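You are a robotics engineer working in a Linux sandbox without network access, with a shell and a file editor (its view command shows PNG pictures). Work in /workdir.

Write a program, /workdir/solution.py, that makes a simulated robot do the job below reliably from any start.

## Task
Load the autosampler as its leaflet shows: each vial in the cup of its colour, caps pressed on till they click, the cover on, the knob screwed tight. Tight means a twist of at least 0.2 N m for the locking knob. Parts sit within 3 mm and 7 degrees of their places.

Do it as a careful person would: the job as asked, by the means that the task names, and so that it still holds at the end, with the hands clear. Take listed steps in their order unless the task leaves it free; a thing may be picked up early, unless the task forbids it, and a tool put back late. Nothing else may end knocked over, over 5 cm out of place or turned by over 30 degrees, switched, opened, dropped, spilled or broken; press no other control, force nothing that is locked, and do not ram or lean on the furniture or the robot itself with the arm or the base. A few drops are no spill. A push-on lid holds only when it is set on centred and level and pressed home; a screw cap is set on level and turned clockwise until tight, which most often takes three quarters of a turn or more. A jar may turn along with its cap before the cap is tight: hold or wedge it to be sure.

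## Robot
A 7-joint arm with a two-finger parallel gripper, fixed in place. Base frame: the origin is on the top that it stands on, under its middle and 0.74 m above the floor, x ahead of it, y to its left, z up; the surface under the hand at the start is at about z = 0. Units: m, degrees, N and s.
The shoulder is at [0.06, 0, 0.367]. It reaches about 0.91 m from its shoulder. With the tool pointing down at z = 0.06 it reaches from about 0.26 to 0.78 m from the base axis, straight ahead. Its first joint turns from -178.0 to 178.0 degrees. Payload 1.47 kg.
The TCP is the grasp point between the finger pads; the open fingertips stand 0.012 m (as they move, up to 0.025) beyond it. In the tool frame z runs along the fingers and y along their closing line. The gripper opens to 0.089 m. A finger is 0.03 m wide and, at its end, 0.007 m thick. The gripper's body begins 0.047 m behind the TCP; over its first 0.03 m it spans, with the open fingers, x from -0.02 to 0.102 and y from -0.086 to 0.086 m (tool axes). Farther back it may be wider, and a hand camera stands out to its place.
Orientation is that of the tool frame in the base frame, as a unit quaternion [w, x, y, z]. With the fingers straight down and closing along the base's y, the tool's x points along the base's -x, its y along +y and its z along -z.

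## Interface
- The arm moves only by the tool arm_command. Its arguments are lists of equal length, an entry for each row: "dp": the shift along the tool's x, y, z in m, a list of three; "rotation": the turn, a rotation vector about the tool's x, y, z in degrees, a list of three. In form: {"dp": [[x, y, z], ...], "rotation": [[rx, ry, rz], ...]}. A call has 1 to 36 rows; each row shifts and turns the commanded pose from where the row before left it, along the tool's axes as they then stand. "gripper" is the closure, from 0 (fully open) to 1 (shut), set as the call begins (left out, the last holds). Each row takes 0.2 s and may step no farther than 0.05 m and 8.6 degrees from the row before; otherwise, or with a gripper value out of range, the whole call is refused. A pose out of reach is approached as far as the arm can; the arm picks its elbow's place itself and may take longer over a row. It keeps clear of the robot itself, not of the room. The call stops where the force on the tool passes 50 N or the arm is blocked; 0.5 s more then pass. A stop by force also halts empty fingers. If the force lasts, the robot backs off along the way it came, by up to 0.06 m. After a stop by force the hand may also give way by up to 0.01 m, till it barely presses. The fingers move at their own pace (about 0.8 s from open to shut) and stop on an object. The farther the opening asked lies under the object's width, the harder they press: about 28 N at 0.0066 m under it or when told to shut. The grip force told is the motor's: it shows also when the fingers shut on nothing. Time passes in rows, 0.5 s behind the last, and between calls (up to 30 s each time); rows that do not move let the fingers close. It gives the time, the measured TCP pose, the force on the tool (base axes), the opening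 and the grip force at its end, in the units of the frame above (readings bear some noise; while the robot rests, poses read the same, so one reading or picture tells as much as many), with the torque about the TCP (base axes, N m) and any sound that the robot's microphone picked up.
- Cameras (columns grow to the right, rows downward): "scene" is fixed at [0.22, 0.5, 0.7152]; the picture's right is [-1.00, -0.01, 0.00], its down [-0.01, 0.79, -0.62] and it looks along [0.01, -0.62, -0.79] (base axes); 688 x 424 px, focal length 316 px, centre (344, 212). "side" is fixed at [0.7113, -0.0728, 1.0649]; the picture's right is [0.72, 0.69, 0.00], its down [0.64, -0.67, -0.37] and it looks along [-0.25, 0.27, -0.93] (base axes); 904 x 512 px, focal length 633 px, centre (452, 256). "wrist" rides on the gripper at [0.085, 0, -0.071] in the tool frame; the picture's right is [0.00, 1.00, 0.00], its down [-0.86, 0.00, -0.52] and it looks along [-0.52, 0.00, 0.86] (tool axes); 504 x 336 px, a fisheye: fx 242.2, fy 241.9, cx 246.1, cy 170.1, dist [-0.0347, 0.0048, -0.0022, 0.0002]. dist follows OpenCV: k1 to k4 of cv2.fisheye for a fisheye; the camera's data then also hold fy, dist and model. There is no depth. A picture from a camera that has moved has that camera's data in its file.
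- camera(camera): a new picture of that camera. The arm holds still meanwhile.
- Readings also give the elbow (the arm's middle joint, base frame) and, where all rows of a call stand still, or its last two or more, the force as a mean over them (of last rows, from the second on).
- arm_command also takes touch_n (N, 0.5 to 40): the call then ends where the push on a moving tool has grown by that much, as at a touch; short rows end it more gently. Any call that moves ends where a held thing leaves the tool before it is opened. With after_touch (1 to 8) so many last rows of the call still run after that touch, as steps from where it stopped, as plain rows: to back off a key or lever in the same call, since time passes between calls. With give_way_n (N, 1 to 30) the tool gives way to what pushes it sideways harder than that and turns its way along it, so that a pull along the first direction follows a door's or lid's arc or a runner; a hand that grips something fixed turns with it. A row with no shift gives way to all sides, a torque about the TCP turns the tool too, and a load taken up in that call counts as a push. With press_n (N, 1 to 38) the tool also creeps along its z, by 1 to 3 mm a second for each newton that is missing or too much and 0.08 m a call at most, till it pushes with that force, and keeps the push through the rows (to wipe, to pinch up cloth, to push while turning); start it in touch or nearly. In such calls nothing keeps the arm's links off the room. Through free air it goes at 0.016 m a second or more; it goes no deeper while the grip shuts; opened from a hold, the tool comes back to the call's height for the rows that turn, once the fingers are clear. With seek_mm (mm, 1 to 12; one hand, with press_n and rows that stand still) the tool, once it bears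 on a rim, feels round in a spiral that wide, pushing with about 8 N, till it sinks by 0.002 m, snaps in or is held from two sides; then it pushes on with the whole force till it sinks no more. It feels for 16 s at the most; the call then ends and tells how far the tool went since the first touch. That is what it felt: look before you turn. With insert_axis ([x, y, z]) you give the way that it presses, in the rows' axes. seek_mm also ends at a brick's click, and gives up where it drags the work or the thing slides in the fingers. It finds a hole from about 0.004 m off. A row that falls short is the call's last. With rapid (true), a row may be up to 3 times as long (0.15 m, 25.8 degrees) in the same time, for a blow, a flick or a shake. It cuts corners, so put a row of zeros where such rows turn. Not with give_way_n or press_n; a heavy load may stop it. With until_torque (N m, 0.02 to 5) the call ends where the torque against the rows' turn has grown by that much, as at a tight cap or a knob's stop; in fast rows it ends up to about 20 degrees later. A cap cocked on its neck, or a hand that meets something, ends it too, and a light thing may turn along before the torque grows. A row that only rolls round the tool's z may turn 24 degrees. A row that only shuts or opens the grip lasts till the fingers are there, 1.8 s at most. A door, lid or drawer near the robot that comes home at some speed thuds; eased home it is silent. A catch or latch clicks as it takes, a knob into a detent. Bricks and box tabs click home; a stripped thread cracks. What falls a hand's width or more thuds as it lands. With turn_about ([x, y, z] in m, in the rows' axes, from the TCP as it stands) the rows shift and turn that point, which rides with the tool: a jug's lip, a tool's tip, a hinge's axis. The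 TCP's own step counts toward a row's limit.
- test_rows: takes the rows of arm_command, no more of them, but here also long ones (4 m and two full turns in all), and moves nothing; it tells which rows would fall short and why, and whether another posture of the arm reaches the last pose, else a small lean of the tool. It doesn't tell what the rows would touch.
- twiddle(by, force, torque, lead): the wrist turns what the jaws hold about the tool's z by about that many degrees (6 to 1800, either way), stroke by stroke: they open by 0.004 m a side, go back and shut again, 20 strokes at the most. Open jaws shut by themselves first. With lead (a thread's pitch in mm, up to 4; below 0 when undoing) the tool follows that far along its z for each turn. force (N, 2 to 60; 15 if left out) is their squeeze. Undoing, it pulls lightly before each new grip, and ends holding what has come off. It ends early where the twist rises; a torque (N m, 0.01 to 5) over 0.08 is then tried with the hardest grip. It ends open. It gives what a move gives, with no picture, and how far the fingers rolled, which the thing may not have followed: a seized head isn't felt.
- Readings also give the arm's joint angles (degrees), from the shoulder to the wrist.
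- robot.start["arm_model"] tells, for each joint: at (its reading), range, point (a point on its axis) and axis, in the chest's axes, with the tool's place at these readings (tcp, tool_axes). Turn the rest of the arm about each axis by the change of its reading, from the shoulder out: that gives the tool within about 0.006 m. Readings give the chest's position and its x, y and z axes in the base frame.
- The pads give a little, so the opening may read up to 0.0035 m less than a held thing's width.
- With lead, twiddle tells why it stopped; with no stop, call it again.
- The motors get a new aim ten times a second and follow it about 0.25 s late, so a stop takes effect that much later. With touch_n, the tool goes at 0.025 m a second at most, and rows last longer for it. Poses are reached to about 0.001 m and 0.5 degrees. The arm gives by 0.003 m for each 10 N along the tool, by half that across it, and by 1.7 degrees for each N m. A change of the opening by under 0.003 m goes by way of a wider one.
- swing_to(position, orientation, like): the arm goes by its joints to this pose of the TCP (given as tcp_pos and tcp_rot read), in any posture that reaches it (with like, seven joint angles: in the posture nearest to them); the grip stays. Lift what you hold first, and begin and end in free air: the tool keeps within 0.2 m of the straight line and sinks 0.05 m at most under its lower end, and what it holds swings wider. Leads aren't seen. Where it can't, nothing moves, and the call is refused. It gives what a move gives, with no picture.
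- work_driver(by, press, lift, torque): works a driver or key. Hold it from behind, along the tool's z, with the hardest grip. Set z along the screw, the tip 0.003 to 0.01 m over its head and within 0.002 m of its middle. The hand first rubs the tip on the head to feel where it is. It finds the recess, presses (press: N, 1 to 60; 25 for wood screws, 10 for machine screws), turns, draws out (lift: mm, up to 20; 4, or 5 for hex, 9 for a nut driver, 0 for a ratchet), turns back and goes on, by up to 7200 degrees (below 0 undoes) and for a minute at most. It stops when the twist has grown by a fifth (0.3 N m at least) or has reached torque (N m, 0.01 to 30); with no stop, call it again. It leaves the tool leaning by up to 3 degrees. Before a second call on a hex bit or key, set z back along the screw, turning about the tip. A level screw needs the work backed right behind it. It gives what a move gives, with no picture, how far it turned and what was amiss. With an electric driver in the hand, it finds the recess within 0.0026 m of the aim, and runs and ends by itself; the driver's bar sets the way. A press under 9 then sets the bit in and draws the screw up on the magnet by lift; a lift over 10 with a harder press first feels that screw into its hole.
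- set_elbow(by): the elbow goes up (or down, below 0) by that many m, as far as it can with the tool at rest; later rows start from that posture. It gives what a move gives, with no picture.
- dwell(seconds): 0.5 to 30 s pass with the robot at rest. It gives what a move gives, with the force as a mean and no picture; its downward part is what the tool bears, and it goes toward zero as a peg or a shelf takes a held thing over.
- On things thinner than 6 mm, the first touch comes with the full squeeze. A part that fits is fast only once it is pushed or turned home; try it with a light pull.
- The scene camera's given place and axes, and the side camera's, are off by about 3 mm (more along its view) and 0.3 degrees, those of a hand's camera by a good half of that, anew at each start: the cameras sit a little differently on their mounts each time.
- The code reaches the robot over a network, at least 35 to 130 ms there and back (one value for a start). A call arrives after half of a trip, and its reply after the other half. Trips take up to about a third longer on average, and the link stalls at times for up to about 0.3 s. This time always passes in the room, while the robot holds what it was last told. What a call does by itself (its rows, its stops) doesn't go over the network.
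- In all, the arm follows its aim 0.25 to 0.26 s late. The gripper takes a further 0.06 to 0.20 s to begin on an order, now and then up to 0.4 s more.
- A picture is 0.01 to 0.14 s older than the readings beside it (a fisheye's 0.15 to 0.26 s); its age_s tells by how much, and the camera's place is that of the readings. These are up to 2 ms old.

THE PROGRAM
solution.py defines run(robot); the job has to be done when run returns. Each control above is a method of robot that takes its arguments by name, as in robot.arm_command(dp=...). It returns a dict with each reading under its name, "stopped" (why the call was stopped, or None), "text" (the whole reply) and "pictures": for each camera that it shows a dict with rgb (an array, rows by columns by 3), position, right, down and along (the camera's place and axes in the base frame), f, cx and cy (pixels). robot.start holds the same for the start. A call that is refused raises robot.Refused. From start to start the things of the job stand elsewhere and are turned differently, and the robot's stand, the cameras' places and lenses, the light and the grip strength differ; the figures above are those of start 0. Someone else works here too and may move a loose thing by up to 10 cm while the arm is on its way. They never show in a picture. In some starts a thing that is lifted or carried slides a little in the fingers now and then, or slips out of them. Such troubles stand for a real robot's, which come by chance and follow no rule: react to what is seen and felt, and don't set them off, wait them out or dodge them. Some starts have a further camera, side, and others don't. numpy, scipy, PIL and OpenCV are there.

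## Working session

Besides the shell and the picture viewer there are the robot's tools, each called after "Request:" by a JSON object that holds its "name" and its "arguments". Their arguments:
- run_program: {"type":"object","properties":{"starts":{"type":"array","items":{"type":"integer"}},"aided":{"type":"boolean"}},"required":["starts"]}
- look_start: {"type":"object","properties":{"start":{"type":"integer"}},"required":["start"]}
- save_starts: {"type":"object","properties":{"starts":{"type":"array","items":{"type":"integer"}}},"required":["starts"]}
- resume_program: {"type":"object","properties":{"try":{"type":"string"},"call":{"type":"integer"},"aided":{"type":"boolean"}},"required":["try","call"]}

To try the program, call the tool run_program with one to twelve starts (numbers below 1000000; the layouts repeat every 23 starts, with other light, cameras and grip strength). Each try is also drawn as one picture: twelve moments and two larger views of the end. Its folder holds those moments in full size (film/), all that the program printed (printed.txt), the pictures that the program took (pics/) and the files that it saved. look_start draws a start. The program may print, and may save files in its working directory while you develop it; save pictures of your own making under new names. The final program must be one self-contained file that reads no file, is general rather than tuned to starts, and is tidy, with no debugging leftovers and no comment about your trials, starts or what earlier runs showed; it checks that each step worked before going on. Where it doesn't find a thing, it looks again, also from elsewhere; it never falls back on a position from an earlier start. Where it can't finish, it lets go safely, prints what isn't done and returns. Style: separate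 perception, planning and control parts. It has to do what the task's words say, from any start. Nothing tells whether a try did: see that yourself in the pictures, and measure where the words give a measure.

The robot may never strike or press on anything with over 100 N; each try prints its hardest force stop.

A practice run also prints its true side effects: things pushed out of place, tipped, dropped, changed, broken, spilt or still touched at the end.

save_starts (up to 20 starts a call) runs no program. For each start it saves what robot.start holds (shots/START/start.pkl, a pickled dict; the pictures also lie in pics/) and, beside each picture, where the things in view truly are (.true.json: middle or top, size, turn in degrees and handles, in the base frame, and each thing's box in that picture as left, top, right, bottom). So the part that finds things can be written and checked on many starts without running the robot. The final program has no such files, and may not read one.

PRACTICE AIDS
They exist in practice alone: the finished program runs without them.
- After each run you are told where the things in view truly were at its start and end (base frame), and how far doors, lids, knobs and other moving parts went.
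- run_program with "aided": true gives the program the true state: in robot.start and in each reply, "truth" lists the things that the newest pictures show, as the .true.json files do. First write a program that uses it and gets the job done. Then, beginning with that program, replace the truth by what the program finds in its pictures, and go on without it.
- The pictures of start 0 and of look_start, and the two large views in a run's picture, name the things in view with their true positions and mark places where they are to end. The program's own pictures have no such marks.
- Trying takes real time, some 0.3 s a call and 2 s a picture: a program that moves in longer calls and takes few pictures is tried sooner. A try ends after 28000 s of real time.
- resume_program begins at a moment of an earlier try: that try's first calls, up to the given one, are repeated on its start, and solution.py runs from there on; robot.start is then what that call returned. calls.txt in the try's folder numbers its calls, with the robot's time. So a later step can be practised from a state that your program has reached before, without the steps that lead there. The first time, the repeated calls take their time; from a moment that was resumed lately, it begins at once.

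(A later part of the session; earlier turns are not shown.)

```bash
cd /workdir; for d in $(ls -d runs/* | tail -2); do grep -v picture $d/log.txt | cut -c1-250; done
```

```text
station [[-1.0, -1.2246467991473532e-16, 0.0, 0.4600000000000011], [1.2246467991473532e-16, -1.0, 0.0, -0.3719999999999992], [0.0, 0.0, 1.0, 0.0], [0.0, 0.0, 0.0, 1.0]]
look [ 0.46  -0.372  0.06 ] 0 0 0.29 [-43.  20.  -0. 101.  -0.  60.  -0.]
  #1 6.7 arm_c n23  -> [ 469.  -379.4  274.1] r-0 t-0.1 F [0.9, -1.4, -0.5] Tz -0.03 g88.8/0 [-47, 20, 4, 101, -1, 60, 1] {'mean force': [0.24, -0.03, -0.01]}
look [ 0.46  -0.372  0.06 ] -130 10 0.31 [-38.  35.  -0.  92.  -7.  61. 144.]
  #3 12.2 arm_c n23  -> [ 498.9 -371.5  181.1] r-137 t10.2 F [-0.5, -0.2, -0.3] Tz 0.0 g88.8/0 [-25, 36, -16, 92, 2, 61, 138] {'mean force': [-0.18, 0.14, -0.27]}
look [ 0.46  -0.372  0.06 ] -45 -15 0.33 [-50.  40.   0.  83.  13.  74.  33.]
  #5 16.5 arm_c n17  -> [ 460.2 -398.7  185.3] r-43 t-20.0 F [-0.4, 0.1, -1.1] Tz -0.01 g88.8/0 [-54, 39, 6, 84, 9, 73, 35] {'mean force': [-0.2, -0.01, -0.41]}
look [ 0.46  -0.372  0.06 ] 45 15 0.19 [-48.  17.  -0. 123.  14.  34. -61.]
  #7 20.8 arm_c n17  -> [ 422.2 -375.2  182.8] r48 t9.9 F [0.8, 1.0, 0.7] Tz 0.02 g88.8/0 [-65, 18, 17, 123, 4, 34, -54] {'mean force': [0.22, -0.07, -0.57]}
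look [ 0.46  -0.372  0.06 ] 130 -10 0.23 [ -41.   20.   -0.  117.  -12.   36. -123.]
  #9 25.0 arm_c n17  -> [ 457.7 -367.2  188.2] r135 t-10.1 F [0.9, -0.9, 0.6] Tz 0.03 g88.8/0 [-64, 22, 25, 117, -26, 38, -114] {'mean force': [-0.03, -0.11, -0.07]}
look [ 0.76  -0.372  0.01 ] 60 0 0.14 [-36.  57.   0.  51.  18.  61. -60.]
  #11 28.9 arm_c n15  -> [ 704.4 -389.1  237.8] r49 t20.1 F [-1.0, 0.5, 0.0] Tz 0.01 g88.8/0 [-45, 59, 21, 50, -2, 61, -52] {'mean force': [0.44, 0.09, 0.07]}
look [ 0.76  -0.372  0.01 ] -60 0 0.15 [-20.  57.   0.  51. -18.  61.  60.]
  #13 33.1 arm_c n17  -> [ 743.2 -313.   232.5] r-49 t19.9 F [-0.9, 0.5, 0.0] Tz 0.02 g88.8/0 [-14, 57, -14, 52, -4, 60, 55] {'mean force': [-0.1, 0.04, -0.05]}
look [ 0.73  -0.122  0.01 ] -60 0 0.17 [-12.  52.  -0.  53.  -0.  75.  59.]
  #15 35.8 arm_c n9  -> [ 733.8 -141.6  239.5] r-59 t0.4 F [-0.1, 0.9, 0.9] Tz 0.0 g88.8/0 [-9, 51, -6, 56, 5, 73, 57] {'mean force': [-0.02, 0.59, -0.02]}
look [ 0.73  -0.122  0.01 ] 60 0 0.17 [ -9.  52.  -0.  53.  -0.  75. -59.]
  #17 40.9 arm_c n21  -> [ 743.8 -106.4  242.6] r59 t-0.1 F [0.1, -0.6, 0.1] Tz -0.02 g88.8/0 [-15, 54, 13, 52, -11, 76, -54] {'mean force': [0.18, 0.19, -0.27]}
look [ 0.46  -0.122  0.01 ] 60 0 0.16 [-15.  -1.   0. 133.  -0.  48. -58.]
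  #19 44.0 arm_c n11  -> [ 473.6 -106.4  239.4] r58 t-0.0 F [0.2, -0.3, 0.8] Tz 0.04 g88.8/0 [-32, -1, 17, 134, 0, 47, -58] {'mean force': [-0.27, -0.03, 0.02]}
look [ 0.46  -0.122  0.01 ] -60 0 0.15 [-19.  -1.   0. 133.  -0.  48.  58.]
  #21 49.1 arm_c n21  -> [ 463.9 -141.9  242.2] r-58 t0.0 F [-0.1, 0.0, 0.9] Tz -0.04 g88.8/0 [-33, -2, 14, 134, 0, 48, 58] {'mean force': [0.15, -0.13, 0.19]}
look [ 0.19  -0.122  0.01 ] -60 0 0.16 [-63. -41.  -0. 166.   7.  63.  36.]
  #23 52.5 arm_c n13  -> [ 177.3 -181.4  237.9] r-46 t-10.1 F [0.6, 0.2, -0.1] Tz -0.01 g88.8/0 [-57, -42, -7, 166, 2, 63, 40] {'mean force': [-0.41, 0.16, 0.03]}
look [ 0.19  -0.122  0.01 ] 60 0 0.15 [-23. -41.   0. 166.  -7.  63. -36.]
  #25 57.6 arm_c n21  -> [ 245.7 -104.9  231.9] r46 t-10.0 F [-0.7, -0.6, 0.0] Tz -0.01 g88.8/0 [-19, -42, -4, 167, -10, 63, -34] {'mean force': [0.03, -0.07, -0.12]}
look [ 0.1   -0.392  0.01 ] 60 0 0.15 [-82.  -6.  -0. 138.  -0.  47. -58.]
  #27 61.5 arm_c n15  -> [ 119.9 -397.1  239.3] r57 t-0.1 F [-0.3, -0.6, -0.2] Tz 0.04 g88.8/0 [-42, -8, -40, 139, -7, 47, -52] {'mean force': [-0.55, -0.5, 0.06]}
look [ 0.1   -0.392  0.01 ] -60 0 0.1 [-87.  -6.  -0. 138.  -0.  47.  58.]
  #29 66.5 arm_c n21  -> [  82.8 -405.4  244.4] r-57 t-0.1 F [-0.1, 0.3, 0.1] Tz -0.02 g88.8/0 [-53, -7, -34, 138, -5, 48, 61] {'mean force': [-0.01, 0.04, 0.12]}
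station [[-1.0, -1.2246467991473532e-16, 0.0, 0.5000000000000011], [1.2246467991473532e-16, -1.0, 0.0, -0.123999999999999], [0.0, 0.0, 1.0, 0.0], [0.0, 0.0, 0.0, 1.0]]
look [ 0.5   -0.124  0.06 ] 0 0 0.2 [-16.   4.   0. 122.  -0.  54.   0.]
  #1 7.3 arm_c n26  -> [ 512.4 -126.8  271.7] r-0 t0.1 F [-0.1, -0.1, 0.7] Tz 0.01 g88.7/0 [-124, -12, 106, 122, 15, 56, -11] {'mean force': [0.02, -0.25, -0.02]}
look [ 0.5   -0.124  0.06 ] -130 10 0.22 [-10.  19.   0. 116.  -8.  53. 146.]
  #3 12.8 arm_c n23  -> [ 534.1 -104.7  182. ] r-138 t10.3 F [-0.1, -0.3, -0.7] Tz 0.01 g88.7/0 [-127, -53, 104, 112, 47, 69, 108] {'mean force': [0.33, -0.03, -0.42]}
look [ 0.5   -0.124  0.06 ] -45 -15 0.28 [-23.  24.  -0. 109.  13.  64.  30.]
  #5 17.0 arm_c n17  -> [ 512.8 -149.6  185.9] r-42 t-20.0 F [-0.1, 0.2, 0.2] Tz 0.01 g88.7/0 [-157, -38, 124, 106, 41, 76, 10] {'mean force': [0.49, -0.08, -0.51]}
look [ 0.5   -0.124  0.06 ] 45 15 0.21 [-21.   3.   0. 142.  16.  29. -64.]
  #7 21.3 arm_c n17  -> [ 466.8 -142.5  183.1] r48 t10.3 F [-0.4, 0.7, -0.7] Tz -0.01 g88.7/0 [-139, -8, 118, 141, 29, 32, -74] {'mean force': [0.24, -0.16, -0.41]}
look [ 0.5   -0.124  0.06 ] 130 -10 0.17 [ -13.    6.    0.  137.  -14.   31. -120.]
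  #9 25.6 arm_c n17  -> [ 496.6 -118.4  187.1] r135 t-10.2 F [-0.2, -0.7, -0.2] Tz 0.01 g88.7/0 [-135, -11, 123, 138, 4, 29, -134] {'mean force': [0.14, 0.12, -0.26]}
look [ 0.8   -0.124  0.01 ] 60 0 0.21 [-12.  55.   0.  51.   6.  66. -34.]
  #11 30.0 arm_c n18  -> [ 780.8 -132.3  241.9] r31 t9.6 F [-0.2, -0.5, 0.5] Tz 0.0 g88.7/0 [-173, -64, 132, 46, 50, 76, -48] {'mean force': [0.34, 0.29, 0.1]}
look [ 0.8   -0.124  0.01 ] -60 0 0.2 [-7. 55.  0. 51. -6. 66. 34.]
  #13 33.5 arm_c n13  -> [ 782.6 -110.   240.6] r-31 t10.1 F [0.4, 0.5, 0.1] Tz 0.0 g88.7/0 [-164, -66, 122, 50, 49, 74, 15] {'mean force': [-0.08, 0.12, 0.09]}
look [0.77  0.126 0.01 ] -60 0 0.19 [ 14.  53.  -0.  54. -10.  69.  67.]
  #15 36.7 arm_c n11  -> [756.6 143.2 241.7] r-62 t10.0 F [-0.1, 0.6, 0.1] Tz -0.01 g88.7/0 [-140, -68, 116, 51, 49, 79, 46] {'mean force': [0.06, 0.39, -0.25]}
look [0.77  0.126 0.01 ] 60 0 0.19 [  6.  53.   0.  54.  10.  69. -67.]
  #17 41.5 arm_c n20  -> [763.3 105.4 240.9] r61 t9.8 F [-0.8, 0.3, -0.1] Tz -0.02 g88.7/0 [-157, -59, 140, 51, 44, 77, -79] {'mean force': [-0.22, 0.19, 0.02]}
look [0.5   0.126 0.01 ] 60 0 0.2 [ 18.   6.   0. 125.  -0.  49. -58.]
  #19 44.6 arm_c n11  -> [504.3 143.9 240.8] r58 t0.1 F [0.3, 0.0, -0.6] Tz 0.01 g88.7/0 [-103, -12, 119, 125, 13, 50, -68] {'mean force': [-0.54, 0.11, -0.08]}
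look [0.5   0.126 0.01 ] -60 0 0.38 [ 14.   6.  -0. 125.  -0.  49.  58.]
  #21 49.5 arm_c n20  -> [514.4 112.8 241.8] r-58 t-0.0 F [0.4, -0.8, 0.0] Tz 0.02 g88.7/0 [-91, -30, 98, 123, 35, 58, 32] {'mean force': [-0.19, -0.07, 0.36]}
look [0.23  0.126 0.01 ] -60 0 0.18 [ 32. -49.  -0. 170.  -0.  59.  56.]
  #23 53.2 arm_c n12  -> [247.4 118.6 241.2] r-56 t-0.1 F [-0.1, 0.2, 0.2] Tz 0.02 g88.7/0 [-113, 58, 144, 168, -33, 68, 84] {'mean force': [-0.36, -0.34, 0.22]}
look [0.23  0.126 0.01 ] 60 0 0.18 [ 41. -49.  -0. 170.  -0.  59. -56.]
  #25 58.3 arm_c n21  -> [227.8 144.8 241.5] r56 t-0.1 F [0.4, -0.6, -0.1] Tz -0.02 g88.7/0 [-86, 73, 129, 166, -48, 83, -14] {'mean force': [0.03, 0.04, -0.11]}
look [ 0.14  -0.144  0.01 ] 60 0 0.1 [-40. -45.   0. 168.  -7.  65. -35.]
  #27 62.7 arm_c n18  -> [ 199.4 -145.   235.5] r45 t-9.9 F [0.5, -0.2, 0.2] Tz -0.02 g88.7/0 [-153, 84, 123, 162, -55, 103, 14] {'mean force': [0.04, -0.34, 0.08]}
look [ 0.14  -0.144  0.01 ] -60 0 0.2 [-82. -45.   0. 168.   7.  65.  35.]
  #29 67.8 arm_c n21  -> [ 112.6 -194.7  235.7] r-44 t-10.2 F [-0.8, 0.1, 0.4] Tz -0.01 g88.7/0 [-175, 118, 120, 159, -60, 124, 108] {'mean force': [-0.08, -0.23, 0.2]}
```

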